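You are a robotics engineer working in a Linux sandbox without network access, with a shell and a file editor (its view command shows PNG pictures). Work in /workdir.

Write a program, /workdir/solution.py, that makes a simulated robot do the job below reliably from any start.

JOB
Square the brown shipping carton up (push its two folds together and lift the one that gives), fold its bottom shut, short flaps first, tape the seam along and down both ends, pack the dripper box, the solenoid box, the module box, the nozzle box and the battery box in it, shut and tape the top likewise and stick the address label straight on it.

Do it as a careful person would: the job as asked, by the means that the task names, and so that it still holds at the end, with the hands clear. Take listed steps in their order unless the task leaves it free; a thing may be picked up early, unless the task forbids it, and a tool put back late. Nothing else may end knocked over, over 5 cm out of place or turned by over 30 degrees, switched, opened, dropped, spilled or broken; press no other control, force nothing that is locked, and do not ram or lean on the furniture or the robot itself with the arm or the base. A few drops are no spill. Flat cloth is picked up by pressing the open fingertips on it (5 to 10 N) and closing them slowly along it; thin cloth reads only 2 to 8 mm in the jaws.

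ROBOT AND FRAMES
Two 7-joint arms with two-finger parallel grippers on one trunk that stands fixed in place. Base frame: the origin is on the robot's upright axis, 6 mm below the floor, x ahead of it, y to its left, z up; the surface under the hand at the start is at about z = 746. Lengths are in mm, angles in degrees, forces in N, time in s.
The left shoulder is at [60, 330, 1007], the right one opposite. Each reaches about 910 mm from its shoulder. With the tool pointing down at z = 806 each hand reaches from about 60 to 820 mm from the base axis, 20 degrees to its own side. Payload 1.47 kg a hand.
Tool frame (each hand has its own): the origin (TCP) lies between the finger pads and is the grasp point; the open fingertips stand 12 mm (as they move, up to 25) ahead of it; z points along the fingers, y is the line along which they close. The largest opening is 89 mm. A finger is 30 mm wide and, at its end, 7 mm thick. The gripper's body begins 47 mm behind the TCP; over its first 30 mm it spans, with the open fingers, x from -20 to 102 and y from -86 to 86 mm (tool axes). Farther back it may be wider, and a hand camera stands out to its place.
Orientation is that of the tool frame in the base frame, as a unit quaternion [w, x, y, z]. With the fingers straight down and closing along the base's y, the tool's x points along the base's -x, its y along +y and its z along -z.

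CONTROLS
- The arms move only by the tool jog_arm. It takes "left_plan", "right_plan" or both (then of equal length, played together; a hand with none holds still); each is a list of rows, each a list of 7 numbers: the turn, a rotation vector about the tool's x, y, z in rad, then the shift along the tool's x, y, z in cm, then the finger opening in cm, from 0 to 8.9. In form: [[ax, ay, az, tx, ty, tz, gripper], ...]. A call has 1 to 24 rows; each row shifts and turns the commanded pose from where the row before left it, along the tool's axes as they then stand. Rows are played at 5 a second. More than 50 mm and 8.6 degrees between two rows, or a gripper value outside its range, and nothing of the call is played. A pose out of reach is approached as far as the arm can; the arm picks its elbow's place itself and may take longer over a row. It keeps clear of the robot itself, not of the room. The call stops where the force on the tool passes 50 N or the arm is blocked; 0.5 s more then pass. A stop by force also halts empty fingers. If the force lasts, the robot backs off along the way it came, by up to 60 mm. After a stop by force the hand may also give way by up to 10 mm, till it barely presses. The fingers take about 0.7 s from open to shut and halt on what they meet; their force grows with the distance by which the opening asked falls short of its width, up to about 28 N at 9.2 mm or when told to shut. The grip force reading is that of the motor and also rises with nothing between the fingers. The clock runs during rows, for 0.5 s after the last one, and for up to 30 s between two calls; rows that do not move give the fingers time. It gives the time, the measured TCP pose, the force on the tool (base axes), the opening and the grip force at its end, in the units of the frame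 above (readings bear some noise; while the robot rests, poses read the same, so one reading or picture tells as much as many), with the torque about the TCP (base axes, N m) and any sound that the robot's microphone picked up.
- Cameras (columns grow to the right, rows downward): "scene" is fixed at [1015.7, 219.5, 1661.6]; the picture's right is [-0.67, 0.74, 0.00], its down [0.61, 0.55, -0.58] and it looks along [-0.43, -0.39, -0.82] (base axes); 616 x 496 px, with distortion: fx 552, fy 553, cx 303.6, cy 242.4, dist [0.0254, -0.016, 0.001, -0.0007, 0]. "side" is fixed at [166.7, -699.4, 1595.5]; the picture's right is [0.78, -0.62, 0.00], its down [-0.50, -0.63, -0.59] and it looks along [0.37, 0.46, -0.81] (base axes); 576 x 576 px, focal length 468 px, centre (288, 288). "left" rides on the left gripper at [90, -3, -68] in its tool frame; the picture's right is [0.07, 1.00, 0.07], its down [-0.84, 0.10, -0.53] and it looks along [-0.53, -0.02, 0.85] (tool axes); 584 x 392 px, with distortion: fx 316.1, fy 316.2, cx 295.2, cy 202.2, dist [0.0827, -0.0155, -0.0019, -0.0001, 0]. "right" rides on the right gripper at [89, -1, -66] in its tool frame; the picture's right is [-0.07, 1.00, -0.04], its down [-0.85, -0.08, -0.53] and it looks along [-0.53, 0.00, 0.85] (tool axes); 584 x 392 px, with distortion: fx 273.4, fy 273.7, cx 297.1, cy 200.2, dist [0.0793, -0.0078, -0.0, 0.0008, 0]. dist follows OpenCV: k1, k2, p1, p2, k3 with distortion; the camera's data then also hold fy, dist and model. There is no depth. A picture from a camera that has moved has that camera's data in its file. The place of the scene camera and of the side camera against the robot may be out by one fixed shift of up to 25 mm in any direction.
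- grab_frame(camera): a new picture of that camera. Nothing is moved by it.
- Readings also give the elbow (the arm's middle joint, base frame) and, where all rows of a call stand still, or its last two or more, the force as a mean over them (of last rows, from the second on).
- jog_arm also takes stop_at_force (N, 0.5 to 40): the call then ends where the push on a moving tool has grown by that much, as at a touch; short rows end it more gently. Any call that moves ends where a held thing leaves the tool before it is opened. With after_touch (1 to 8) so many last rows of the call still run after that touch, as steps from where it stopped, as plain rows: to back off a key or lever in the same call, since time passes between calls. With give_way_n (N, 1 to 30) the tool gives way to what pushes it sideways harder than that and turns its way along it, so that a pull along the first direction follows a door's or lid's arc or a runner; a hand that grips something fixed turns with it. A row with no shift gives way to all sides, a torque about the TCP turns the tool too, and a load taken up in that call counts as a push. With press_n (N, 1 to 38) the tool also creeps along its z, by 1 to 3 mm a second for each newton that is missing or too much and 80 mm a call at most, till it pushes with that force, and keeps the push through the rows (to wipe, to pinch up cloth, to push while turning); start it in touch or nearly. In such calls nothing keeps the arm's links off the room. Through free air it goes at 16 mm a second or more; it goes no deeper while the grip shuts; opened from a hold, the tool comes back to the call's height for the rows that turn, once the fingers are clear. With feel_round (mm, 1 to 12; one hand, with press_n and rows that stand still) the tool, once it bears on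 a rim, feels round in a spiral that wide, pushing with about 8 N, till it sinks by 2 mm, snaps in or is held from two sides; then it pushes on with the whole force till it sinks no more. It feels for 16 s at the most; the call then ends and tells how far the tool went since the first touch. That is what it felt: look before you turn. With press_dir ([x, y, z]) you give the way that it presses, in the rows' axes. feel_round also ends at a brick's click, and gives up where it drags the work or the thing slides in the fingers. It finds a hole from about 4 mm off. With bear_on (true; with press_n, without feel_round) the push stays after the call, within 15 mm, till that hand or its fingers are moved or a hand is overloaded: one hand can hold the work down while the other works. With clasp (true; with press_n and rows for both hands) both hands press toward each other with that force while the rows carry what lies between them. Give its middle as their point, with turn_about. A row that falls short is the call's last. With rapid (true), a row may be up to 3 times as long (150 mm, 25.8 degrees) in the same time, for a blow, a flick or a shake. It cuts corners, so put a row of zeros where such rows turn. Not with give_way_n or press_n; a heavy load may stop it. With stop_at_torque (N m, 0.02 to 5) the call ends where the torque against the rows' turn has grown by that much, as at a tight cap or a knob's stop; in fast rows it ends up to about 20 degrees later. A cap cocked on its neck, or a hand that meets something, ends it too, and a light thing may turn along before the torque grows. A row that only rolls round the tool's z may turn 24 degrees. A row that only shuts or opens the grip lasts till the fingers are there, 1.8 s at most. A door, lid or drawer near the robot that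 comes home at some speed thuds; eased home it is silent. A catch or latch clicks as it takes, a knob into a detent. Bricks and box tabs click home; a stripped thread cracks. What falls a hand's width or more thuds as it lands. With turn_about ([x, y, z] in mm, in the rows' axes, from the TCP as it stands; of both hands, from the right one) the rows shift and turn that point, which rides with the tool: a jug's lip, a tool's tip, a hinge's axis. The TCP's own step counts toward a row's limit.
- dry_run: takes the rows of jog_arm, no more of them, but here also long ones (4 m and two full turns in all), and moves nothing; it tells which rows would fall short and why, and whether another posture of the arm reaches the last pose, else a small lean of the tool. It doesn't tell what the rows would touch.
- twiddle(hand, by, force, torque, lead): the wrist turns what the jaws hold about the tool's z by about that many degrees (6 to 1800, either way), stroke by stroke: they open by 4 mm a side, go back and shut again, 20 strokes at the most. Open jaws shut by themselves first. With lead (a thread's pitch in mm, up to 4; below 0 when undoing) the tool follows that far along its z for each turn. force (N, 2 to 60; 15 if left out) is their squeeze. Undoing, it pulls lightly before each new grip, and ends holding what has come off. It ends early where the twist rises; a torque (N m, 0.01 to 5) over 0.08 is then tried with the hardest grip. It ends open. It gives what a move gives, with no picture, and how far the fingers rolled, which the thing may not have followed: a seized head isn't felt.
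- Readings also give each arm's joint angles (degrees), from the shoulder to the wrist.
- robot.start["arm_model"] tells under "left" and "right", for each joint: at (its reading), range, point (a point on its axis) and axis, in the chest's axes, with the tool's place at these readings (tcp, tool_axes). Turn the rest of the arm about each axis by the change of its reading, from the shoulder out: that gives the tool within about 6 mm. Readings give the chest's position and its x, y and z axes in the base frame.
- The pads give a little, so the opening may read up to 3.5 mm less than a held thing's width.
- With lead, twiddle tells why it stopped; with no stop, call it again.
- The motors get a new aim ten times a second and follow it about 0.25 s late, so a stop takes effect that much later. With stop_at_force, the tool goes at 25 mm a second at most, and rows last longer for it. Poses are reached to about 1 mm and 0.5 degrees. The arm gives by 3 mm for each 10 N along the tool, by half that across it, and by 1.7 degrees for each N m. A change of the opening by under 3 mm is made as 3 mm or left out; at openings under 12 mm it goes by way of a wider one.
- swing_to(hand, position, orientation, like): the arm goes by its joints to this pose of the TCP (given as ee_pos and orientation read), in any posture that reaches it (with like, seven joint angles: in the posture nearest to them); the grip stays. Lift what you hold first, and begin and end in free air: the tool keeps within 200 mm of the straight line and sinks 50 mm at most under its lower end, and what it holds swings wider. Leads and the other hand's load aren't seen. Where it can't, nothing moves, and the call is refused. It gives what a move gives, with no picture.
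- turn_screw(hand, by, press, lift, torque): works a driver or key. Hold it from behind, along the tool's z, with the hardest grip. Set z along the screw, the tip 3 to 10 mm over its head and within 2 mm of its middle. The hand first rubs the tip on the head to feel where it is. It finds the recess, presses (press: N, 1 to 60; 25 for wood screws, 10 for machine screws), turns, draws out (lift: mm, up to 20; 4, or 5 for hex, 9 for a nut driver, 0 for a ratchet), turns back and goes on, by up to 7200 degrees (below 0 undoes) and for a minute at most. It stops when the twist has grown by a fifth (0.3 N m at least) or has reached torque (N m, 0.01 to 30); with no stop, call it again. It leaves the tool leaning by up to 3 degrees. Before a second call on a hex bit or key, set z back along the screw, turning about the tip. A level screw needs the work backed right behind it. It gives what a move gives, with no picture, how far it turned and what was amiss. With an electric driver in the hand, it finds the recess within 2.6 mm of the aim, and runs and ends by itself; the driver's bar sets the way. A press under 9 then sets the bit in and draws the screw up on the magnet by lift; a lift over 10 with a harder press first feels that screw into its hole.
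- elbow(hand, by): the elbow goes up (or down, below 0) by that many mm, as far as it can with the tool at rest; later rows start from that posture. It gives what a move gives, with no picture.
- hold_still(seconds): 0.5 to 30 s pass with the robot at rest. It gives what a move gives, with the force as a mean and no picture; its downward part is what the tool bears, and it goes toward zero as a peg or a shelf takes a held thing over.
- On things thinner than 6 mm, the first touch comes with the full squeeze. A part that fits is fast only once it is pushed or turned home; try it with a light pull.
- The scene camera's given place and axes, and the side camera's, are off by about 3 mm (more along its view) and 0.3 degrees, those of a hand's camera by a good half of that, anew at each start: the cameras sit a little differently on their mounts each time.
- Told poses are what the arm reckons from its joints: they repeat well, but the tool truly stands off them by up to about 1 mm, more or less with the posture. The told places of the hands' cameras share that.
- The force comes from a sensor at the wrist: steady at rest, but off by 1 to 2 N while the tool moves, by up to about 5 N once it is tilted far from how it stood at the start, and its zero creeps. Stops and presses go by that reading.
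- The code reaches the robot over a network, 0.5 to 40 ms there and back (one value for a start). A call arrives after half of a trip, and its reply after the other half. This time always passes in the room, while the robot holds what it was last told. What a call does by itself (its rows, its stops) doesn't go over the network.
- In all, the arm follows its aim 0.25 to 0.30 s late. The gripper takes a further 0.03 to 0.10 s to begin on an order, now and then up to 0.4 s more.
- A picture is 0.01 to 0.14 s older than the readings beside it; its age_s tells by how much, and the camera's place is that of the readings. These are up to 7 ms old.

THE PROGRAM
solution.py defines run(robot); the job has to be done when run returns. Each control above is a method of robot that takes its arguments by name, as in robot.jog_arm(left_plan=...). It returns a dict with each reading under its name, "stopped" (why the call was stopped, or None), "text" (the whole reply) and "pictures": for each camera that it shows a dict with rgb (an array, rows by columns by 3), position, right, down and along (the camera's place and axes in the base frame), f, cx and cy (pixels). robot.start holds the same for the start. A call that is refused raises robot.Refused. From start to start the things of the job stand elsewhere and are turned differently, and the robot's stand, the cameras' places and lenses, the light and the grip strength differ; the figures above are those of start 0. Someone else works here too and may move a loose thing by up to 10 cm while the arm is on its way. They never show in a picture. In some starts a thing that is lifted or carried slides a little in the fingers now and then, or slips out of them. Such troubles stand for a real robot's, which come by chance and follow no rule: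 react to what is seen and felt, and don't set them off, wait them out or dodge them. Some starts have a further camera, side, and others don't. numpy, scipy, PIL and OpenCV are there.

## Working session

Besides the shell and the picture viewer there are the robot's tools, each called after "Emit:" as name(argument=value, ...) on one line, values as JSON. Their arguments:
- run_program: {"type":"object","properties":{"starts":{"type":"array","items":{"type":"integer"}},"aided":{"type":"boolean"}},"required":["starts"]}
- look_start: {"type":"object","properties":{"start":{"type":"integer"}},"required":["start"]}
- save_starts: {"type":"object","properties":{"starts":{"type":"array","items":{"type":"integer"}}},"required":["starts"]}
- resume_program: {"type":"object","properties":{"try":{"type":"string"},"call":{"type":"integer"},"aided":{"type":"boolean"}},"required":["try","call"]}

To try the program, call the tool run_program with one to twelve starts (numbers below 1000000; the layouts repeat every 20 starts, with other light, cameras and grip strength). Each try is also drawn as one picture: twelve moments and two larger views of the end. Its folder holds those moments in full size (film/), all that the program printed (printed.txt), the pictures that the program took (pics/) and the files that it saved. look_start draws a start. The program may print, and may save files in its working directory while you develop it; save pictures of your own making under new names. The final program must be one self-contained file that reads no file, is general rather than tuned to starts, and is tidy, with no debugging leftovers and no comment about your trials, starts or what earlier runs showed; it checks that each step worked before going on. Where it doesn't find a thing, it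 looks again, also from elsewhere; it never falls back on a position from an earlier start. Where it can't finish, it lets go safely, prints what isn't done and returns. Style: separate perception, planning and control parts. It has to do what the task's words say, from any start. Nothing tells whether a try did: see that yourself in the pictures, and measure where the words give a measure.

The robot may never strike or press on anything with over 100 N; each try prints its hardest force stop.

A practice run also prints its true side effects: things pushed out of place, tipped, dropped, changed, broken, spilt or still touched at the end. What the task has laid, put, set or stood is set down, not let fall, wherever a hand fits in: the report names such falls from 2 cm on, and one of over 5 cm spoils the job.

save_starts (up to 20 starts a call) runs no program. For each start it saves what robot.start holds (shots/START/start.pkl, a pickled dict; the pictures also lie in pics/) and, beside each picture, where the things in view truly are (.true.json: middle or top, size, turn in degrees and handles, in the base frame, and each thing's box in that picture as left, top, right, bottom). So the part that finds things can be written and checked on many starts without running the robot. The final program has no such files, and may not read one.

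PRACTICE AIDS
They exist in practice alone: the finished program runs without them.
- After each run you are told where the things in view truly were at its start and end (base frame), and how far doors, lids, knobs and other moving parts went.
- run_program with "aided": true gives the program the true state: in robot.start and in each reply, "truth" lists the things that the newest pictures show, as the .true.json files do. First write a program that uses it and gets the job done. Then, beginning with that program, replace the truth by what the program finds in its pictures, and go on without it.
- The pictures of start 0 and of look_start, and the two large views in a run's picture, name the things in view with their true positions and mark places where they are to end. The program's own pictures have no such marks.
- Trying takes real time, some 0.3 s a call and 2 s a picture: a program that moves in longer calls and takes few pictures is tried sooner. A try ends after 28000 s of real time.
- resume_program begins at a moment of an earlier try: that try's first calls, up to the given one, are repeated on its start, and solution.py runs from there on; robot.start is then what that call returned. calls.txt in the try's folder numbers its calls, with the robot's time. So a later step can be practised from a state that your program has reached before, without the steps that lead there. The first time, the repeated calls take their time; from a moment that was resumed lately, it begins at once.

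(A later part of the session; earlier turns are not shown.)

Emit:
run_program(starts=[452,453,454,455,449,461,464,470])

```text
start 452: the program ran to its end; ended at 528 s after 300 calls; force stops 0; side effects: none; picture: runs/095_start452/film.png
truly, at the start (base frame, mm): brown shipping carton middle [445.0, -199.0, 737.0], turned -81.0 degrees; dripper box middle [500.0, 181.0, 755.0], turned 100.0 degrees; brown shipping carton inside top [405.0, -205.0, 828.0], turned -81.0 degrees; solenoid box middle [315.0, 210.0, 757.0], turned -20.0 degrees; module box middle [606.0, 209.0, 752.0], turned 7.0 degrees; nozzle box middle [377.0, -42.0, 750.0], turned 116.0 degrees; battery box middle [399.0, 105.0, 746.0], turned -27.0 degrees; address label middle [610.0, 92.0, 810.0], turned -88.0 degrees; brown shipping carton back wall middle [472.0, -377.0, 747.0], turned to 178.0 degrees (shut 90.0, open 0.0); brown shipping carton back top flap middle [562.0, -363.0, 747.0], turned to 0.0 degrees (shut 90.0, open 0.0); brown shipping carton left wall middle [442.0, -179.0, 744.0], turned to 2.0 degrees (shut 90.0, open 0.0); brown shipping carton right wall middle [475.0, -397.0, 740.0], turned to 2.0 degrees (shut 90.0, open 0.0); brown shipping carton back bottom flap middle [381.0, -391.0, 747.0], turned to 0.0 degrees (shut 90.0, open 0.0); brown shipping carton right top flap middle [561.0, -384.0, 740.0], turned to -0.0 degrees (shut 90.0, open 0.0); brown shipping carton left top flap middle [528.0, -166.0, 744.0], turned to 0.0 degrees (shut 90.0, open 0.0); brown shipping carton front top flap middle [535.0, -185.0, 737.0], turned to 0.0 degrees (shut 90.0, open 0.0)
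truly, at the end (base frame, mm): brown shipping carton middle [438.0, -226.0, 920.0], turned -90.0 degrees; dripper box middle [502.0, 178.0, 755.0], turned 101.0 degrees; brown shipping carton inside top [477.0, -226.0, 829.0], turned -90.0 degrees; solenoid box middle [315.0, 210.0, 757.0], turned -20.0 degrees; module box middle [606.0, 209.0, 752.0], turned 7.0 degrees; nozzle box middle [377.0, -42.0, 750.0], turned 116.0 degrees; battery box middle [399.0, 105.0, 746.0], turned -27.0 degrees; address label middle [610.0, 92.0, 810.0], turned -88.0 degrees; label feeder middle [636.0, 92.0, 772.0], turned -88.0 degrees; brown shipping carton front top flap middle [346.0, -226.0, 921.0], turned to -0.5 degrees (shut 90.0, open 0.0); brown shipping carton right wall middle [438.0, -338.0, 828.0], turned to 89.6 degrees (shut 90.0, open 0.0); brown shipping carton right top flap middle [351.0, -339.0, 829.0], turned to 0.0 degrees (shut 90.0, open 0.0); brown shipping carton right bottom flap middle [480.0, -293.0, 828.0], turned to 89.9 degrees (shut 90.0, open 0.0); brown shipping carton left wall middle [437.0, -115.0, 828.0], turned to 89.6 degrees (shut 90.0, open 0.0); brown shipping carton front bottom flap middle [483.0, -226.0, 875.0], turned to 90.2 degrees (shut 90.0, open 0.0); brown shipping carton left top flap middle [350.0, -115.0, 828.0], turned to -0.0 degrees (shut 90.0, open 0.0)
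truly, parts that move: brown shipping carton back wall turns from 90 (shut) to 0 (open) degrees: 178 at the start, 45 to 178 on the way, 90.4 at the end; brown shipping carton back top flap turns from 90 (shut) to 0 (open) degrees: 0 at the start, -0.3 to 3.2 on the way, 2.9 at the end; brown shipping carton left wall turns from 90 (shut) to 0 (open) degrees: 2 at the start, 2 to 135 on the way, 89.6 at the end; brown shipping carton right wall turns from 90 (shut) to 0 (open) degrees: 2 at the start, 2 to 135 on the way, 89.6 at the end; brown shipping carton back bottom flap turns from 90 (shut) to 0 (open) degrees: 0 at the start, -1.3 to 90.3 on the way, 90.2 at the end; brown shipping carton right top flap turns from 90 (shut) to 0 (open) degrees: -0 at the start, -0 to -0 on the way, 0 at the end; brown shipping carton left top flap turns from 90 (shut) to 0 (open) degrees: 0 at the start, 0 to 0 on the way, -0 at the end; brown shipping carton front top flap turns from 90 (shut) to 0 (open) degrees: 0 at the start, -0.5 to 1.5 on the way, -0.5 at the end
trying again: the dripper does not come to stand where it should
trying again: the dripper does not come to stand where it should
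trying again: the dripper does not come to stand where it should
trying again: the dripper does not come to stand where it should
gave up: the dripper does not come to stand where it should
not done: pack the dripper box; pack the solenoid box; pack the module box; pack the nozzle box; pack the battery box; fold the top shut; tape the top; stick the label on

start 453: the program ran to its end; ended at 1139 s after 849 calls; force stops 0; side effects: pk gun on the floor; picture: runs/095_start453/film.png
truly, at the start (base frame, mm): brown shipping carton middle [507.0, -64.0, 751.0], turned -61.0 degrees; dripper box middle [458.0, 293.0, 767.0], turned 1.0 degrees; brown shipping carton inside top [473.0, -83.0, 842.0], turned -61.0 degrees; solenoid box middle [679.0, 89.0, 769.0], turned 4.0 degrees; module box middle [528.0, 153.0, 765.0], turned -96.0 degrees; nozzle box middle [331.0, 362.0, 763.0], turned -140.0 degrees; battery box middle [431.0, 171.0, 759.0], turned 163.0 degrees; address label middle [639.0, 326.0, 824.0], turned -93.0 degrees; brown shipping carton left bottom flap middle [421.0, -89.0, 758.0], turned to 0.0 degrees (shut 90.0, open 0.0); brown shipping carton front bottom flap middle [428.0, -109.0, 751.0], turned to 0.0 degrees (shut 90.0, open 0.0); brown shipping carton back bottom flap middle [515.0, -266.0, 761.0], turned to 0.0 degrees (shut 90.0, open 0.0); brown shipping carton left wall middle [498.0, -47.0, 758.0], turned to 2.0 degrees (shut 90.0, open 0.0); brown shipping carton right bottom flap middle [528.0, -282.0, 754.0], turned to -0.0 degrees (shut 90.0, open 0.0); brown shipping carton back wall middle [595.0, -221.0, 761.0], turned to 178.0 degrees (shut 90.0, open 0.0); brown shipping carton right wall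 middle [605.0, -239.0, 754.0], turned to 2.0 degrees (shut 90.0, open 0.0); brown shipping carton left top flap middle [574.0, -4.0, 758.0], turned to 0.0 degrees (shut 90.0, open 0.0)
truly, at the end (base frame, mm): brown shipping carton middle [395.0, -180.0, 885.0], turned -81.0 degrees; dripper box middle [458.0, 293.0, 767.0], turned 1.0 degrees; brown shipping carton inside top [486.0, -165.0, 925.0], turned -81.0 degrees; solenoid box middle [679.0, 89.0, 769.0], turned 4.0 degrees; module box middle [528.0, 153.0, 765.0], turned -96.0 degrees; nozzle box middle [331.0, 362.0, 763.0], turned -140.0 degrees; battery box middle [431.0, 171.0, 759.0], turned 163.0 degrees; address label middle [639.0, 326.0, 824.0], turned -93.0 degrees; brown shipping carton left bottom flap middle [475.0, -100.0, 929.0], turned to 87.7 degrees (shut 90.0, open 0.0); brown shipping carton back bottom flap middle [541.0, -156.0, 959.0], turned to 52.8 degrees (shut 90.0, open 0.0); brown shipping carton front bottom flap middle [431.0, -174.0, 959.0], turned to 52.7 degrees (shut 90.0, open 0.0); brown shipping carton left wall middle [468.0, -55.0, 885.0], turned to 89.9 degrees (shut 90.0, open 0.0); brown shipping carton right bottom flap middle [496.0, -231.0, 929.0], turned to 87.7 degrees (shut 90.0, open 0.0); brown shipping carton back wall middle [577.0, -151.0, 885.0], turned to 90.1 degrees (shut 90.0, open 0.0); brown shipping carton left top flap middle [468.0, -55.0, 798.0], turned to 0.0 degrees (shut 90.0, open 0.0); brown shipping carton right wall middle [504.0, -276.0, 885.0], turned to 89.9 degrees (shut 90.0, open 0.0)
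truly, parts that move: brown shipping carton left bottom flap turns from 90 (shut) to 0 (open) degrees: 0 at the start, 0 to 115.2 on the way, 87.7 at the end; brown shipping carton front bottom flap turns from 90 (shut) to 0 (open) degrees: 0 at the start, 0 to 90.3 on the way, 52.7 at the end; brown shipping carton back bottom flap turns from 90 (shut) to 0 (open) degrees: 0 at the start, -0.7 to 90.3 on the way, 52.8 at the end; brown shipping carton left wall turns from 90 (shut) to 0 (open) degrees: 2 at the start, 2 to 135 on the way, 89.9 at the end; brown shipping carton right bottom flap turns from 90 (shut) to 0 (open) degrees: -0 at the start, -0.5 to 117 on the way, 87.7 at the end; brown shipping carton back wall turns from 90 (shut) to 0 (open) degrees: 178 at the start, 45 to 178 on the way, 90.1 at the end; brown shipping carton right wall turns from 90 (shut) to 0 (open) degrees: 2 at the start, 2 to 135 on the way, 89.9 at the end; brown shipping carton left top flap turns from 90 (shut) to 0 (open) degrees: 0 at the start, 0 to 0.1 on the way, 0 at the end
trying again: the gun has slipped out of the fingers
trying again: the gun is not to be seen
trying again: the gun is not to be seen
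trying again: the gun is not to be seen
trying again: the gun is not to be seen
trying again: the gun is not to be seen
trying again: the gun is not to be seen
not done: put the tape gun back (the gun is not to be seen)
trying again: the gun is not to be seen
trying again: the gun is not to be seen
trying again: the gun is not to be seen
trying again: the gun is not to be seen
trying again: the gun is not to be seen
trying again: the gun is not to be seen
trying again: the gun is not to be seen
not done: put the tape gun back (the gun is not to be seen)
trying again: the gun is not to be seen
trying again: the gun is not to be seen
trying again: the gun is not to be seen
trying again: the gun is not to be seen
trying again: the gun is not to be seen
trying again: the gun is not to be seen
trying again: the gun is not to be seen
not done: put the tape gun back (the gun is not to be seen)
trying again: the gun is not to be seen
trying again: the gun is not to be seen
trying again: the gun is not to be seen
gave up: the gun is not to be seen
not done: tape the bottom; turn the carton over; pack the dripper box; pack the solenoid box; pack the module box; pack the nozzle box; pack the battery box; fold the top shut; tape the top; stick the label on

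start 454: the program ran to its end; ended at 911 s after 540 calls; force stops 0; side effects: none; picture: runs/095_start454/film.png
truly, at the start (base frame, mm): brown shipping carton middle [420.0, -149.0, 748.0], turned -71.0 degrees; dripper box middle [375.0, 227.0, 765.0], turned 88.0 degrees; brown shipping carton inside top [383.0, -162.0, 840.0], turned -71.0 degrees; solenoid box middle [579.0, 202.0, 767.0], turned -136.0 degrees; module box middle [621.0, -51.0, 762.0], turned -101.0 degrees; nozzle box middle [380.0, 68.0, 760.0], turned 11.0 degrees; battery box middle [520.0, 55.0, 757.0], turned 84.0 degrees; address label middle [686.0, 91.0, 822.0], turned -99.0 degrees; brown shipping carton left wall middle [414.0, -130.0, 755.0], turned to 2.0 degrees (shut 90.0, open 0.0); brown shipping carton left bottom flap middle [331.0, -159.0, 755.0], turned to 0.0 degrees (shut 90.0, open 0.0); brown shipping carton left top flap middle [496.0, -101.0, 755.0], turned to 0.0 degrees (shut 90.0, open 0.0); brown shipping carton front bottom flap middle [334.0, -179.0, 748.0], turned to 0.0 degrees (shut 90.0, open 0.0); brown shipping carton front top flap middle [506.0, -119.0, 748.0], turned to 0.0 degrees (shut 90.0, open 0.0); brown shipping carton back wall middle [480.0, -319.0, 758.0], turned to 178.0 degrees (shut 90.0, open 0.0); brown shipping carton back bottom flap middle [394.0, -349.0, 758.0], turned to 0.0 degrees (shut 90.0, open 0.0); brown shipping carton back top flap middle [566.0, -289.0, 758.0], turned to 0.0 degrees (shut 90.0, open 0.0)
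truly, at the end (base frame, mm): brown shipping carton middle [557.0, -176.0, 794.0], turned -74.0 degrees; dripper box middle [506.0, -121.0, 772.0], turned -75.0 degrees; brown shipping carton inside top [469.0, -201.0, 754.0], turned -74.0 degrees; solenoid box middle [536.0, -226.0, 774.0], turned -72.0 degrees; module box middle [433.0, -146.0, 769.0], turned 106.0 degrees; nozzle box middle [482.0, -257.0, 768.0], turned 106.0 degrees; battery box middle [439.0, -150.0, 795.0], turned -74.0 degrees; address label middle [426.0, -208.0, 841.0], turned -164.0 degrees; brown shipping carton left top flap middle [450.0, -136.0, 836.0], turned to 89.9 degrees (shut 90.0, open 0.0); brown shipping carton back top flap middle [423.0, -210.0, 839.0], turned to 90.2 degrees (shut 90.0, open 0.0); brown shipping carton front top flap middle [513.0, -189.0, 839.0], turned to 90.2 degrees (shut 90.0, open 0.0); brown shipping carton right top flap middle [487.0, -263.0, 836.0], turned to 89.9 degrees (shut 90.0, open 0.0); brown shipping carton left wall middle [438.0, -92.0, 794.0], turned to 91.0 degrees (shut 90.0, open 0.0); brown shipping carton back wall middle [379.0, -222.0, 794.0], turned to 89.0 degrees (shut 90.0, open 0.0); brown shipping carton left bottom flap middle [450.0, -136.0, 752.0], turned to 89.7 degrees (shut 90.0, open 0.0); brown shipping carton back bottom flap middle [423.0, -210.0, 748.0], turned to 90.0 degrees (shut 90.0, open 0.0)
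truly, parts that move: brown shipping carton left wall turns from 90 (shut) to 0 (open) degrees: 2 at the start, 2 to 135 on the way, 91 at the end; brown shipping carton left bottom flap turns from 90 (shut) to 0 (open) degrees: 0 at the start, 0 to 117.4 on the way, 89.7 at the end; brown shipping carton left top flap turns from 90 (shut) to 0 (open) degrees: 0 at the start, 0 to 98.2 on the way, 89.9 at the end; brown shipping carton front bottom flap turns from 90 (shut) to 0 (open) degrees: 0 at the start, 0 to 90.3 on the way, 90 at the end; brown shipping carton front top flap turns from 90 (shut) to 0 (open) degrees: 0 at the start, -2 to 90.3 on the way, 90.2 at the end; brown shipping carton back wall turns from 90 (shut) to 0 (open) degrees: 178 at the start, 45 to 178 on the way, 89 at the end; brown shipping carton back bottom flap turns from 90 (shut) to 0 (open) degrees: 0 at the start, -0.5 to 90.3 on the way, 90 at the end; brown shipping carton back top flap turns from 90 (shut) to 0 (open) degrees: 0 at the start, -0.5 to 90.3 on the way, 90.2 at the end
trying again: the fingers have come down on something at the solenoid box
trying again: the battery box is not seen between the fingers
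the carton is packed, taped and labelled

start 455: the program ran to its end; ended at 1065 s after 651 calls; force stops 0; side effects: none; picture: runs/095_start455/film.png
truly, at the start (base frame, mm): brown shipping carton middle [447.0, -174.0, 738.0], turned 2.0 degrees; dripper box middle [413.0, 84.0, 757.0], turned 156.0 degrees; brown shipping carton inside top [448.0, -214.0, 830.0], turned 2.0 degrees; solenoid box middle [473.0, 228.0, 759.0], turned -168.0 degrees; module box middle [511.0, 67.0, 754.0], turned 76.0 degrees; nozzle box middle [583.0, 127.0, 752.0], turned -28.0 degrees; battery box middle [586.0, 27.0, 748.0], turned -177.0 degrees; address label middle [720.0, 68.0, 812.0], turned -116.0 degrees; brown shipping carton left bottom flap middle [430.0, -262.0, 745.0], turned to 0.0 degrees (shut 90.0, open 0.0); brown shipping carton front bottom flap middle [450.0, -266.0, 738.0], turned to 0.0 degrees (shut 90.0, open 0.0); brown shipping carton back bottom flap middle [630.0, -259.0, 748.0], turned to 0.0 degrees (shut 90.0, open 0.0); brown shipping carton right bottom flap middle [650.0, -255.0, 741.0], turned to -0.0 degrees (shut 90.0, open 0.0); brown shipping carton left wall middle [427.0, -175.0, 745.0], turned to 2.0 degrees (shut 90.0, open 0.0); brown shipping carton back wall middle [626.0, -168.0, 748.0], turned to 178.0 degrees (shut 90.0, open 0.0); brown shipping carton left top flap middle [423.0, -88.0, 745.0], turned to 0.0 degrees (shut 90.0, open 0.0); red tape gun middle [425.0, -529.0, 765.0], turned -64.0 degrees
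truly, at the end (base frame, mm): brown shipping carton middle [573.0, -188.0, 784.0], turned -85.0 degrees; dripper box middle [531.0, -129.0, 764.0], turned 96.0 degrees; brown shipping carton inside top [482.0, -196.0, 744.0], turned -85.0 degrees; solenoid box middle [543.0, -248.0, 766.0], turned -84.0 degrees; module box middle [452.0, -135.0, 761.0], turned -84.0 degrees; nozzle box middle [462.0, -236.0, 759.0], turned -86.0 degrees; battery box middle [457.0, -137.0, 790.0], turned 95.0 degrees; address label middle [437.0, -199.0, 831.0], turned -176.0 degrees; brown shipping carton left top flap middle [477.0, -131.0, 826.0], turned to 89.9 degrees (shut 90.0, open 0.0); brown shipping carton back top flap middle [436.0, -203.0, 829.0], turned to 90.2 degrees (shut 90.0, open 0.0); brown shipping carton front top flap middle [528.0, -192.0, 829.0], turned to 90.2 degrees (shut 90.0, open 0.0); brown shipping carton right top flap middle [487.0, -263.0, 826.0], turned to 89.9 degrees (shut 90.0, open 0.0); brown shipping carton left wall middle [472.0, -86.0, 784.0], turned to 89.0 degrees (shut 90.0, open 0.0); brown shipping carton back wall middle [390.0, -207.0, 784.0], turned to 91.0 degrees (shut 90.0, open 0.0); brown shipping carton left bottom flap middle [477.0, -131.0, 742.0], turned to 89.7 degrees (shut 90.0, open 0.0); brown shipping carton back bottom flap middle [436.0, -203.0, 738.0], turned to 90.0 degrees (shut 90.0, open 0.0)
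truly, parts that move: brown shipping carton left bottom flap turns from 90 (shut) to 0 (open) degrees: 0 at the start, 0 to 114.2 on the way, 89.7 at the end; brown shipping carton front bottom flap turns from 90 (shut) to 0 (open) degrees: 0 at the start, 0 to 90.3 on the way, 90 at the end; brown shipping carton back bottom flap turns from 90 (shut) to 0 (open) degrees: 0 at the start, -0.8 to 90.3 on the way, 90 at the end; brown shipping carton right bottom flap turns from 90 (shut) to 0 (open) degrees: -0 at the start, -0.4 to 115.9 on the way, 89.7 at the end; brown shipping carton left wall turns from 90 (shut) to 0 (open) degrees: 2 at the start, 2 to 135 on the way, 89 at the end; brown shipping carton back wall turns from 90 (shut) to 0 (open) degrees: 178 at the start, 45 to 178 on the way, 91 at the end; brown shipping carton left top flap turns from 90 (shut) to 0 (open) degrees: 0 at the start, 0 to 98.2 on the way, 89.9 at the end; brown shipping carton front top flap turns from 90 (shut) to 0 (open) degrees: 0 at the start, -1.5 to 90.3 on the way, 90.2 at the end
trying again: the gun has slipped out of the fingers
trying again: the dripper has slipped out of the fingers
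trying again: the solenoid box is not seen between the fingers
trying again: the gun has slipped out of the fingers
the carton is packed, taped and labelled

start 449: the program ran to its end; ended at 923 s after 564 calls; force stops 0; side effects: none; picture: runs/095_start449/film.png
truly, at the start (base frame, mm): brown shipping carton middle [452.0, -217.0, 739.0], turned -102.0 degrees; dripper box middle [412.0, 201.0, 759.0], turned 101.0 degrees; brown shipping carton inside top [413.0, -209.0, 831.0], turned -102.0 degrees; solenoid box middle [573.0, 178.0, 761.0], turned -36.0 degrees; module box middle [389.0, 84.0, 755.0], turned -73.0 degrees; nozzle box middle [364.0, -49.0, 753.0], turned -88.0 degrees; battery box middle [557.0, 83.0, 749.0], turned 38.0 degrees; address label middle [654.0, 23.0, 813.0], turned -94.0 degrees; brown shipping carton left bottom flap middle [370.0, -179.0, 746.0], turned to 0.0 degrees (shut 90.0, open 0.0); brown shipping carton left wall middle [456.0, -197.0, 746.0], turned to 2.0 degrees (shut 90.0, open 0.0); brown shipping carton front bottom flap middle [362.0, -198.0, 739.0], turned to 0.0 degrees (shut 90.0, open 0.0); brown shipping carton back bottom flap middle [325.0, -374.0, 750.0], turned to 0.0 degrees (shut 90.0, open 0.0); brown shipping carton back wall middle [414.0, -393.0, 750.0], turned to 178.0 degrees (shut 90.0, open 0.0); brown shipping carton left top flap middle [541.0, -216.0, 746.0], turned to 0.0 degrees (shut 90.0, open 0.0); brown shipping carton front top flap middle [541.0, -236.0, 739.0], turned to 0.0 degrees (shut 90.0, open 0.0); brown shipping carton right bottom flap middle [325.0, -395.0, 742.0], turned to -0.0 degrees (shut 90.0, open 0.0)
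truly, at the end (base frame, mm): brown shipping carton middle [529.0, -243.0, 785.0], turned -79.0 degrees; dripper box middle [480.0, -192.0, 766.0], turned -83.0 degrees; brown shipping carton inside top [439.0, -260.0, 745.0], turned -79.0 degrees; solenoid box middle [499.0, -282.0, 768.0], turned 104.0 degrees; module box middle [407.0, -207.0, 763.0], turned 102.0 degrees; nozzle box middle [406.0, -209.0, 796.0], turned 100.0 degrees; battery box middle [489.0, -210.0, 798.0], turned 98.0 degrees; address label middle [397.0, -265.0, 833.0], turned -169.0 degrees; brown shipping carton back top flap middle [393.0, -263.0, 830.0], turned to 90.2 degrees (shut 90.0, open 0.0); brown shipping carton left top flap middle [425.0, -192.0, 827.0], turned to 89.9 degrees (shut 90.0, open 0.0); brown shipping carton front top flap middle [485.0, -252.0, 830.0], turned to 90.2 degrees (shut 90.0, open 0.0); brown shipping carton right top flap middle [453.0, -322.0, 827.0], turned to 89.9 degrees (shut 90.0, open 0.0); brown shipping carton left wall middle [417.0, -147.0, 785.0], turned to 91.9 degrees (shut 90.0, open 0.0); brown shipping carton back wall middle [348.0, -271.0, 785.0], turned to 88.1 degrees (shut 90.0, open 0.0); brown shipping carton left bottom flap middle [425.0, -192.0, 743.0], turned to 89.7 degrees (shut 90.0, open 0.0); brown shipping carton back bottom flap middle [393.0, -263.0, 739.0], turned to 90.0 degrees (shut 90.0, open 0.0)
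truly, parts that move: brown shipping carton left bottom flap turns from 90 (shut) to 0 (open) degrees: 0 at the start, 0 to 116.4 on the way, 89.7 at the end; brown shipping carton left wall turns from 90 (shut) to 0 (open) degrees: 2 at the start, 2 to 135 on the way, 91.9 at the end; brown shipping carton front bottom flap turns from 90 (shut) to 0 (open) degrees: 0 at the start, 0 to 90.3 on the way, 90 at the end; brown shipping carton back bottom flap turns from 90 (shut) to 0 (open) degrees: 0 at the start, -1.3 to 90.3 on the way, 90 at the end; brown shipping carton back wall turns from 90 (shut) to 0 (open) degrees: 178 at the start, 45 to 178 on the way, 88.1 at the end; brown shipping carton left top flap turns from 90 (shut) to 0 (open) degrees: 0 at the start, 0 to 98.3 on the way, 89.9 at the end; brown shipping carton front top flap turns from 90 (shut) to 0 (open) degrees: 0 at the start, -2 to 90.3 on the way, 90.2 at the end; brown shipping carton right bottom flap turns from 90 (shut) to 0 (open) degrees: -0 at the start, -0.6 to 117.7 on the way, 89.7 at the end
trying again: the battery does not come to stand where it should
the carton is packed, taped and labelled

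start 461: the program ran to its end; ended at 975 s after 552 calls; force stops 0; side effects: none; picture: runs/095_start461/film.png
truly, at the start (base frame, mm): brown shipping carton middle [401.0, -197.0, 737.0], turned -103.0 degrees; dripper box middle [300.0, -6.0, 754.0], turned 99.0 degrees; brown shipping carton inside top [363.0, -188.0, 829.0], turned -103.0 degrees; solenoid box middle [373.0, -3.0, 756.0], turned 80.0 degrees; module box middle [399.0, 205.0, 751.0], turned 153.0 degrees; nozzle box middle [310.0, 227.0, 749.0], turned -1.0 degrees; battery box middle [580.0, -64.0, 746.0], turned 138.0 degrees; address label middle [575.0, 93.0, 810.0], turned -90.0 degrees; brown shipping carton left top flap middle [491.0, -197.0, 744.0], turned to 0.0 degrees (shut 90.0, open 0.0); brown shipping carton front top flap middle [490.0, -217.0, 737.0], turned to 0.0 degrees (shut 90.0, open 0.0); brown shipping carton back top flap middle [450.0, -392.0, 747.0], turned to 0.0 degrees (shut 90.0, open 0.0); brown shipping carton left wall middle [406.0, -177.0, 744.0], turned to 2.0 degrees (shut 90.0, open 0.0); brown shipping carton back wall middle [361.0, -372.0, 747.0], turned to 178.0 degrees (shut 90.0, open 0.0); brown shipping carton right top flap middle [442.0, -411.0, 740.0], turned to -0.0 degrees (shut 90.0, open 0.0); brown shipping carton left bottom flap middle [320.0, -157.0, 744.0], turned to 0.0 degrees (shut 90.0, open 0.0); brown shipping carton front bottom flap middle [312.0, -176.0, 737.0], turned to 0.0 degrees (shut 90.0, open 0.0)
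truly, at the end (base frame, mm): brown shipping carton middle [543.0, -245.0, 782.0], turned -79.0 degrees; dripper box middle [481.0, -193.0, 761.0], turned -78.0 degrees; brown shipping carton inside top [453.0, -262.0, 743.0], turned -79.0 degrees; solenoid box middle [400.0, -210.0, 763.0], turned -78.0 degrees; module box middle [514.0, -310.0, 759.0], turned 102.0 degrees; nozzle box middle [432.0, -288.0, 756.0], turned 101.0 degrees; battery box middle [485.0, -200.0, 791.0], turned -79.0 degrees; address label middle [410.0, -270.0, 830.0], turned -169.0 degrees; brown shipping carton back top flap middle [406.0, -265.0, 828.0], turned to 90.2 degrees (shut 90.0, open 0.0); brown shipping carton left top flap middle [438.0, -195.0, 824.0], turned to 89.9 degrees (shut 90.0, open 0.0); brown shipping carton front top flap middle [498.0, -253.0, 828.0], turned to 90.2 degrees (shut 90.0, open 0.0); brown shipping carton right top flap middle [466.0, -324.0, 824.0], turned to 89.9 degrees (shut 90.0, open 0.0); brown shipping carton left wall middle [431.0, -149.0, 782.0], turned to 91.8 degrees (shut 90.0, open 0.0); brown shipping carton back wall middle [361.0, -274.0, 782.0], turned to 88.2 degrees (shut 90.0, open 0.0); brown shipping carton left bottom flap middle [438.0, -195.0, 741.0], turned to 89.7 degrees (shut 90.0, open 0.0); brown shipping carton back bottom flap middle [406.0, -265.0, 737.0], turned to 90.0 degrees (shut 90.0, open 0.0)
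truly, parts that move: brown shipping carton left top flap turns from 90 (shut) to 0 (open) degrees: 0 at the start, -0.1 to 97.2 on the way, 89.9 at the end; brown shipping carton front top flap turns from 90 (shut) to 0 (open) degrees: 0 at the start, -1.7 to 90.3 on the way, 90.2 at the end; brown shipping carton back top flap turns from 90 (shut) to 0 (open) degrees: 0 at the start, -0.4 to 90.3 on the way, 90.2 at the end; brown shipping carton left wall turns from 90 (shut) to 0 (open) degrees: 2 at the start, 2 to 135 on the way, 91.8 at the end; brown shipping carton back wall turns from 90 (shut) to 0 (open) degrees: 178 at the start, 45 to 178 on the way, 88.2 at the end; brown shipping carton right top flap turns from 90 (shut) to 0 (open) degrees: -0 at the start, -0.1 to 98.2 on the way, 89.9 at the end; brown shipping carton left bottom flap turns from 90 (shut) to 0 (open) degrees: 0 at the start, -0.1 to 115.9 on the way, 89.7 at the end; brown shipping carton front bottom flap turns from 90 (shut) to 0 (open) degrees: 0 at the start, 0 to 90.3 on the way, 90 at the end
the carton is packed, taped and labelled

start 464: the program ran to its end; ended at 917 s after 561 calls; force stops 0; side effects: none; picture: runs/095_start464/film.png
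truly, at the start (base frame, mm): brown shipping carton middle [393.0, -196.0, 751.0], turned -4.0 degrees; dripper box middle [602.0, 221.0, 769.0], turned 125.0 degrees; brown shipping carton inside top [391.0, -236.0, 842.0], turned -4.0 degrees; solenoid box middle [644.0, 5.0, 772.0], turned 178.0 degrees; module box middle [509.0, 88.0, 766.0], turned -159.0 degrees; nozzle box middle [390.0, 129.0, 764.0], turned -88.0 degrees; battery box middle [464.0, 260.0, 760.0], turned 143.0 degrees; address label middle [725.0, 95.0, 824.0], turned -93.0 degrees; brown shipping carton left wall middle [373.0, -195.0, 758.0], turned to 2.0 degrees (shut 90.0, open 0.0); brown shipping carton back wall middle [573.0, -208.0, 761.0], turned to 178.0 degrees (shut 90.0, open 0.0); brown shipping carton left bottom flap middle [368.0, -282.0, 758.0], turned to 0.0 degrees (shut 90.0, open 0.0); brown shipping carton front bottom flap middle [388.0, -287.0, 751.0], turned to 0.0 degrees (shut 90.0, open 0.0); brown shipping carton back bottom flap middle [567.0, -299.0, 761.0], turned to 0.0 degrees (shut 90.0, open 0.0); brown shipping carton left top flap middle [379.0, -108.0, 758.0], turned to 0.0 degrees (shut 90.0, open 0.0); brown shipping carton front top flap middle [399.0, -105.0, 751.0], turned to 0.0 degrees (shut 90.0, open 0.0); brown shipping carton back top flap middle [579.0, -117.0, 761.0], turned to 0.0 degrees (shut 90.0, open 0.0)
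truly, at the end (base frame, mm): brown shipping carton middle [543.0, -160.0, 796.0], turned -85.0 degrees; dripper box middle [502.0, -106.0, 777.0], turned -85.0 degrees; brown shipping carton inside top [451.0, -168.0, 757.0], turned -85.0 degrees; solenoid box middle [429.0, -112.0, 779.0], turned -85.0 degrees; module box middle [509.0, -227.0, 774.0], turned -86.0 degrees; nozzle box middle [437.0, -229.0, 772.0], turned -87.0 degrees; battery box middle [508.0, -224.0, 802.0], turned 96.0 degrees; address label middle [408.0, -173.0, 844.0], turned -175.0 degrees; brown shipping carton back top flap middle [405.0, -172.0, 842.0], turned to 90.2 degrees (shut 90.0, open 0.0); brown shipping carton left top flap middle [445.0, -102.0, 838.0], turned to 89.9 degrees (shut 90.0, open 0.0); brown shipping carton front top flap middle [497.0, -164.0, 842.0], turned to 90.2 degrees (shut 90.0, open 0.0); brown shipping carton right top flap middle [457.0, -234.0, 838.0], turned to 89.9 degrees (shut 90.0, open 0.0); brown shipping carton left wall middle [441.0, -57.0, 796.0], turned to 90.0 degrees (shut 90.0, open 0.0); brown shipping carton back wall middle [360.0, -176.0, 796.0], turned to 90.0 degrees (shut 90.0, open 0.0); brown shipping carton left bottom flap middle [445.0, -102.0, 754.0], turned to 89.7 degrees (shut 90.0, open 0.0); brown shipping carton back bottom flap middle [405.0, -172.0, 751.0], turned to 90.0 degrees (shut 90.0, open 0.0)
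truly, parts that move: brown shipping carton left wall turns from 90 (shut) to 0 (open) degrees: 2 at the start, 2 to 135 on the way, 90 at the end; brown shipping carton back wall turns from 90 (shut) to 0 (open) degrees: 178 at the start, 45 to 178 on the way, 90 at the end; brown shipping carton left bottom flap turns from 90 (shut) to 0 (open) degrees: 0 at the start, 0 to 116.6 on the way, 89.7 at the end; brown shipping carton front bottom flap turns from 90 (shut) to 0 (open) degrees: 0 at the start, 0 to 90.3 on the way, 90 at the end; brown shipping carton back bottom flap turns from 90 (shut) to 0 (open) degrees: 0 at the start, -0.9 to 90.3 on the way, 90 at the end; brown shipping carton left top flap turns from 90 (shut) to 0 (open) degrees: 0 at the start, 0 to 99.7 on the way, 89.9 at the end; brown shipping carton front top flap turns from 90 (shut) to 0 (open) degrees: 0 at the start, -1 to 90.3 on the way, 90.2 at the end; brown shipping carton back top flap turns from 90 (shut) to 0 (open) degrees: 0 at the start, -0.6 to 90.3 on the way, 90.2 at the end
trying again: the fingers have come down on something at the dripper box
the carton is packed, taped and labelled

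start 470: the program ran to its end; ended at 938 s after 571 calls; force stops 0; side effects: none; picture: runs/095_start470/film.png
truly, at the start (base frame, mm): brown shipping carton middle [565.0, -74.0, 747.0], turned -46.0 degrees; dripper box middle [529.0, 202.0, 764.0], turned -148.0 degrees; brown shipping carton inside top [537.0, -102.0, 838.0], turned -46.0 degrees; solenoid box middle [431.0, 136.0, 765.0], turned -68.0 degrees; module box middle [447.0, 363.0, 761.0], turned -95.0 degrees; nozzle box middle [448.0, 236.0, 759.0], turned -56.0 degrees; battery box middle [602.0, 315.0, 755.0], turned 112.0 degrees; address label middle [686.0, 202.0, 820.0], turned -100.0 degrees; brown shipping carton left bottom flap middle [488.0, -120.0, 754.0], turned to 0.0 degrees (shut 90.0, open 0.0); brown shipping carton front bottom flap middle [499.0, -138.0, 747.0], turned to 0.0 degrees (shut 90.0, open 0.0); brown shipping carton left wall middle [551.0, -60.0, 754.0], turned to 2.0 degrees (shut 90.0, open 0.0); label feeder middle [712.0, 197.0, 782.0], turned -100.0 degrees; brown shipping carton left top flap middle [614.0, 1.0, 754.0], turned to 0.0 degrees (shut 90.0, open 0.0); brown shipping carton front top flap middle [631.0, -10.0, 747.0], turned to 0.0 degrees (shut 90.0, open 0.0)
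truly, at the end (base frame, mm): brown shipping carton middle [620.0, -114.0, 792.0], turned -84.0 degrees; dripper box middle [571.0, -58.0, 771.0], turned 94.0 degrees; brown shipping carton inside top [529.0, -123.0, 753.0], turned -84.0 degrees; solenoid box middle [594.0, -183.0, 773.0], turned -84.0 degrees; module box middle [498.0, -59.0, 768.0], turned 96.0 degrees; nozzle box middle [543.0, -138.0, 766.0], turned -83.0 degrees; battery box middle [504.0, -64.0, 794.0], turned -84.0 degrees; address label middle [489.0, -128.0, 840.0], turned -175.0 degrees; brown shipping carton back top flap middle [483.0, -128.0, 838.0], turned to 90.2 degrees (shut 90.0, open 0.0); brown shipping carton left top flap middle [522.0, -57.0, 834.0], turned to 89.9 degrees (shut 90.0, open 0.0); brown shipping carton front top flap middle [574.0, -119.0, 838.0], turned to 90.2 degrees (shut 90.0, open 0.0); brown shipping carton right top flap middle [535.0, -189.0, 834.0], turned to 89.9 degrees (shut 90.0, open 0.0); brown shipping carton left wall middle [517.0, -12.0, 792.0], turned to 90.0 degrees (shut 90.0, open 0.0); brown shipping carton back wall middle [437.0, -132.0, 792.0], turned to 90.0 degrees (shut 90.0, open 0.0); brown shipping carton left bottom flap middle [522.0, -57.0, 750.0], turned to 89.7 degrees (shut 90.0, open 0.0); brown shipping carton back bottom flap middle [483.0, -128.0, 747.0], turned to 90.0 degrees (shut 90.0, open 0.0)
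truly, parts that move: brown shipping carton left bottom flap turns from 90 (shut) to 0 (open) degrees: 0 at the start, -0.4 to 114 on the way, 89.7 at the end; brown shipping carton front bottom flap turns from 90 (shut) to 0 (open) degrees: 0 at the start, 0 to 90.3 on the way, 90 at the end; brown shipping carton left wall turns from 90 (shut) to 0 (open) degrees: 2 at the start, 2 to 135 on the way, 90 at the end; brown shipping carton left top flap turns from 90 (shut) to 0 (open) degrees: 0 at the start, 0 to 97.3 on the way, 89.9 at the end; brown shipping carton front top flap turns from 90 (shut) to 0 (open) degrees: 0 at the start, -1 to 90.3 on the way, 90.2 at the end; brown shipping carton back bottom flap turns from 90 (shut) to 0 (open) degrees: 0 at the start, -0.8 to 90.3 on the way, 90 at the end; brown shipping carton right bottom flap turns from 90 (shut) to 0 (open) degrees: -0 at the start, -0.6 to 117.9 on the way, 89.7 at the end; brown shipping carton back wall turns from 90 (shut) to 0 (open) degrees: 178 at the start, 45 to 178 on the way, 90 at the end
trying again: the dripper box is not seen between the fingers
trying again: the solenoid has slipped out of the fingers
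the carton is packed, taped and labelled
```

```bash
cd /workdir; ls runs/095_start452 runs/095_start452/pics | head -80; cat lp.py raw.py
```

```text
runs/095_start452:
calls.txt
film
film.png
pics
printed.txt
solution.py

runs/095_start452/pics:
000_left.json
000_left.png
000_right.json
000_right.png
000_scene.json
000_scene.png
000_side.json
000_side.png
001_left.json
001_left.png
002_right.json
002_right.png
004_right.json
004_right.png
007_right.json
007_right.png
010_left.json
010_left.png
018_left.json
018_left.png
033_right.json
033_right.png
058_left.json
058_left.png
077_right.json
077_right.png
127_right.json
127_right.png
129_right.json
129_right.png
133_right.json
133_right.png
142_right.json
142_right.png
206_right.json
206_right.png
208_left.json
208_left.png
211_left.json
211_left.png
214_right.json
214_right.png
254_left.json
254_left.png
257_left.json
257_left.png
259_left.json
259_left.png
263_left.json
263_left.png
283_left.json
283_left.png
287_left.json
287_left.png
295_left.json
295_left.png
298_left.json
298_left.png
307_left.json
307_left.png
310_left.json
310_left.png
313_left.json
313_left.png
316_left.json
316_left.png
325_left.json
325_left.png
328_left.json
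328_left.png
"""lp.py RUN [from to]: list the pictures of a clean run with where they look"""
from sv import *
run=sys.argv[1]; a,b=map(int,sys.argv[2:4]) if len(sys.argv)>2 else (1,9999)
for n in sorted((f[:-5] for f in os.listdir(f'runs/{run}/pics') if f.endswith('json') and 'true' not in f),key=lambda s:int(s.split('_')[0])):
    if a<=int(n.split('_')[0])<=b: d=json.load(open(f'runs/{run}/pics/{n}.json')); print(n.replace('_left','L').replace('_right','R'),*np.round(np.array(d['position'])/10).astype(int),end='; ')
from lib import *
import json
def raw(run,name):
    d=json.load(open(f'runs/{run}/pics/{name}.json')); d['rgb']=np.array(Image.open(f'runs/{run}/pics/{name}.png').convert('RGB')); return View(d)
if __name__=='__main__':
    import sys; show([raw(sys.argv[1],n).rgb for n in sys.argv[2:]],3)
```

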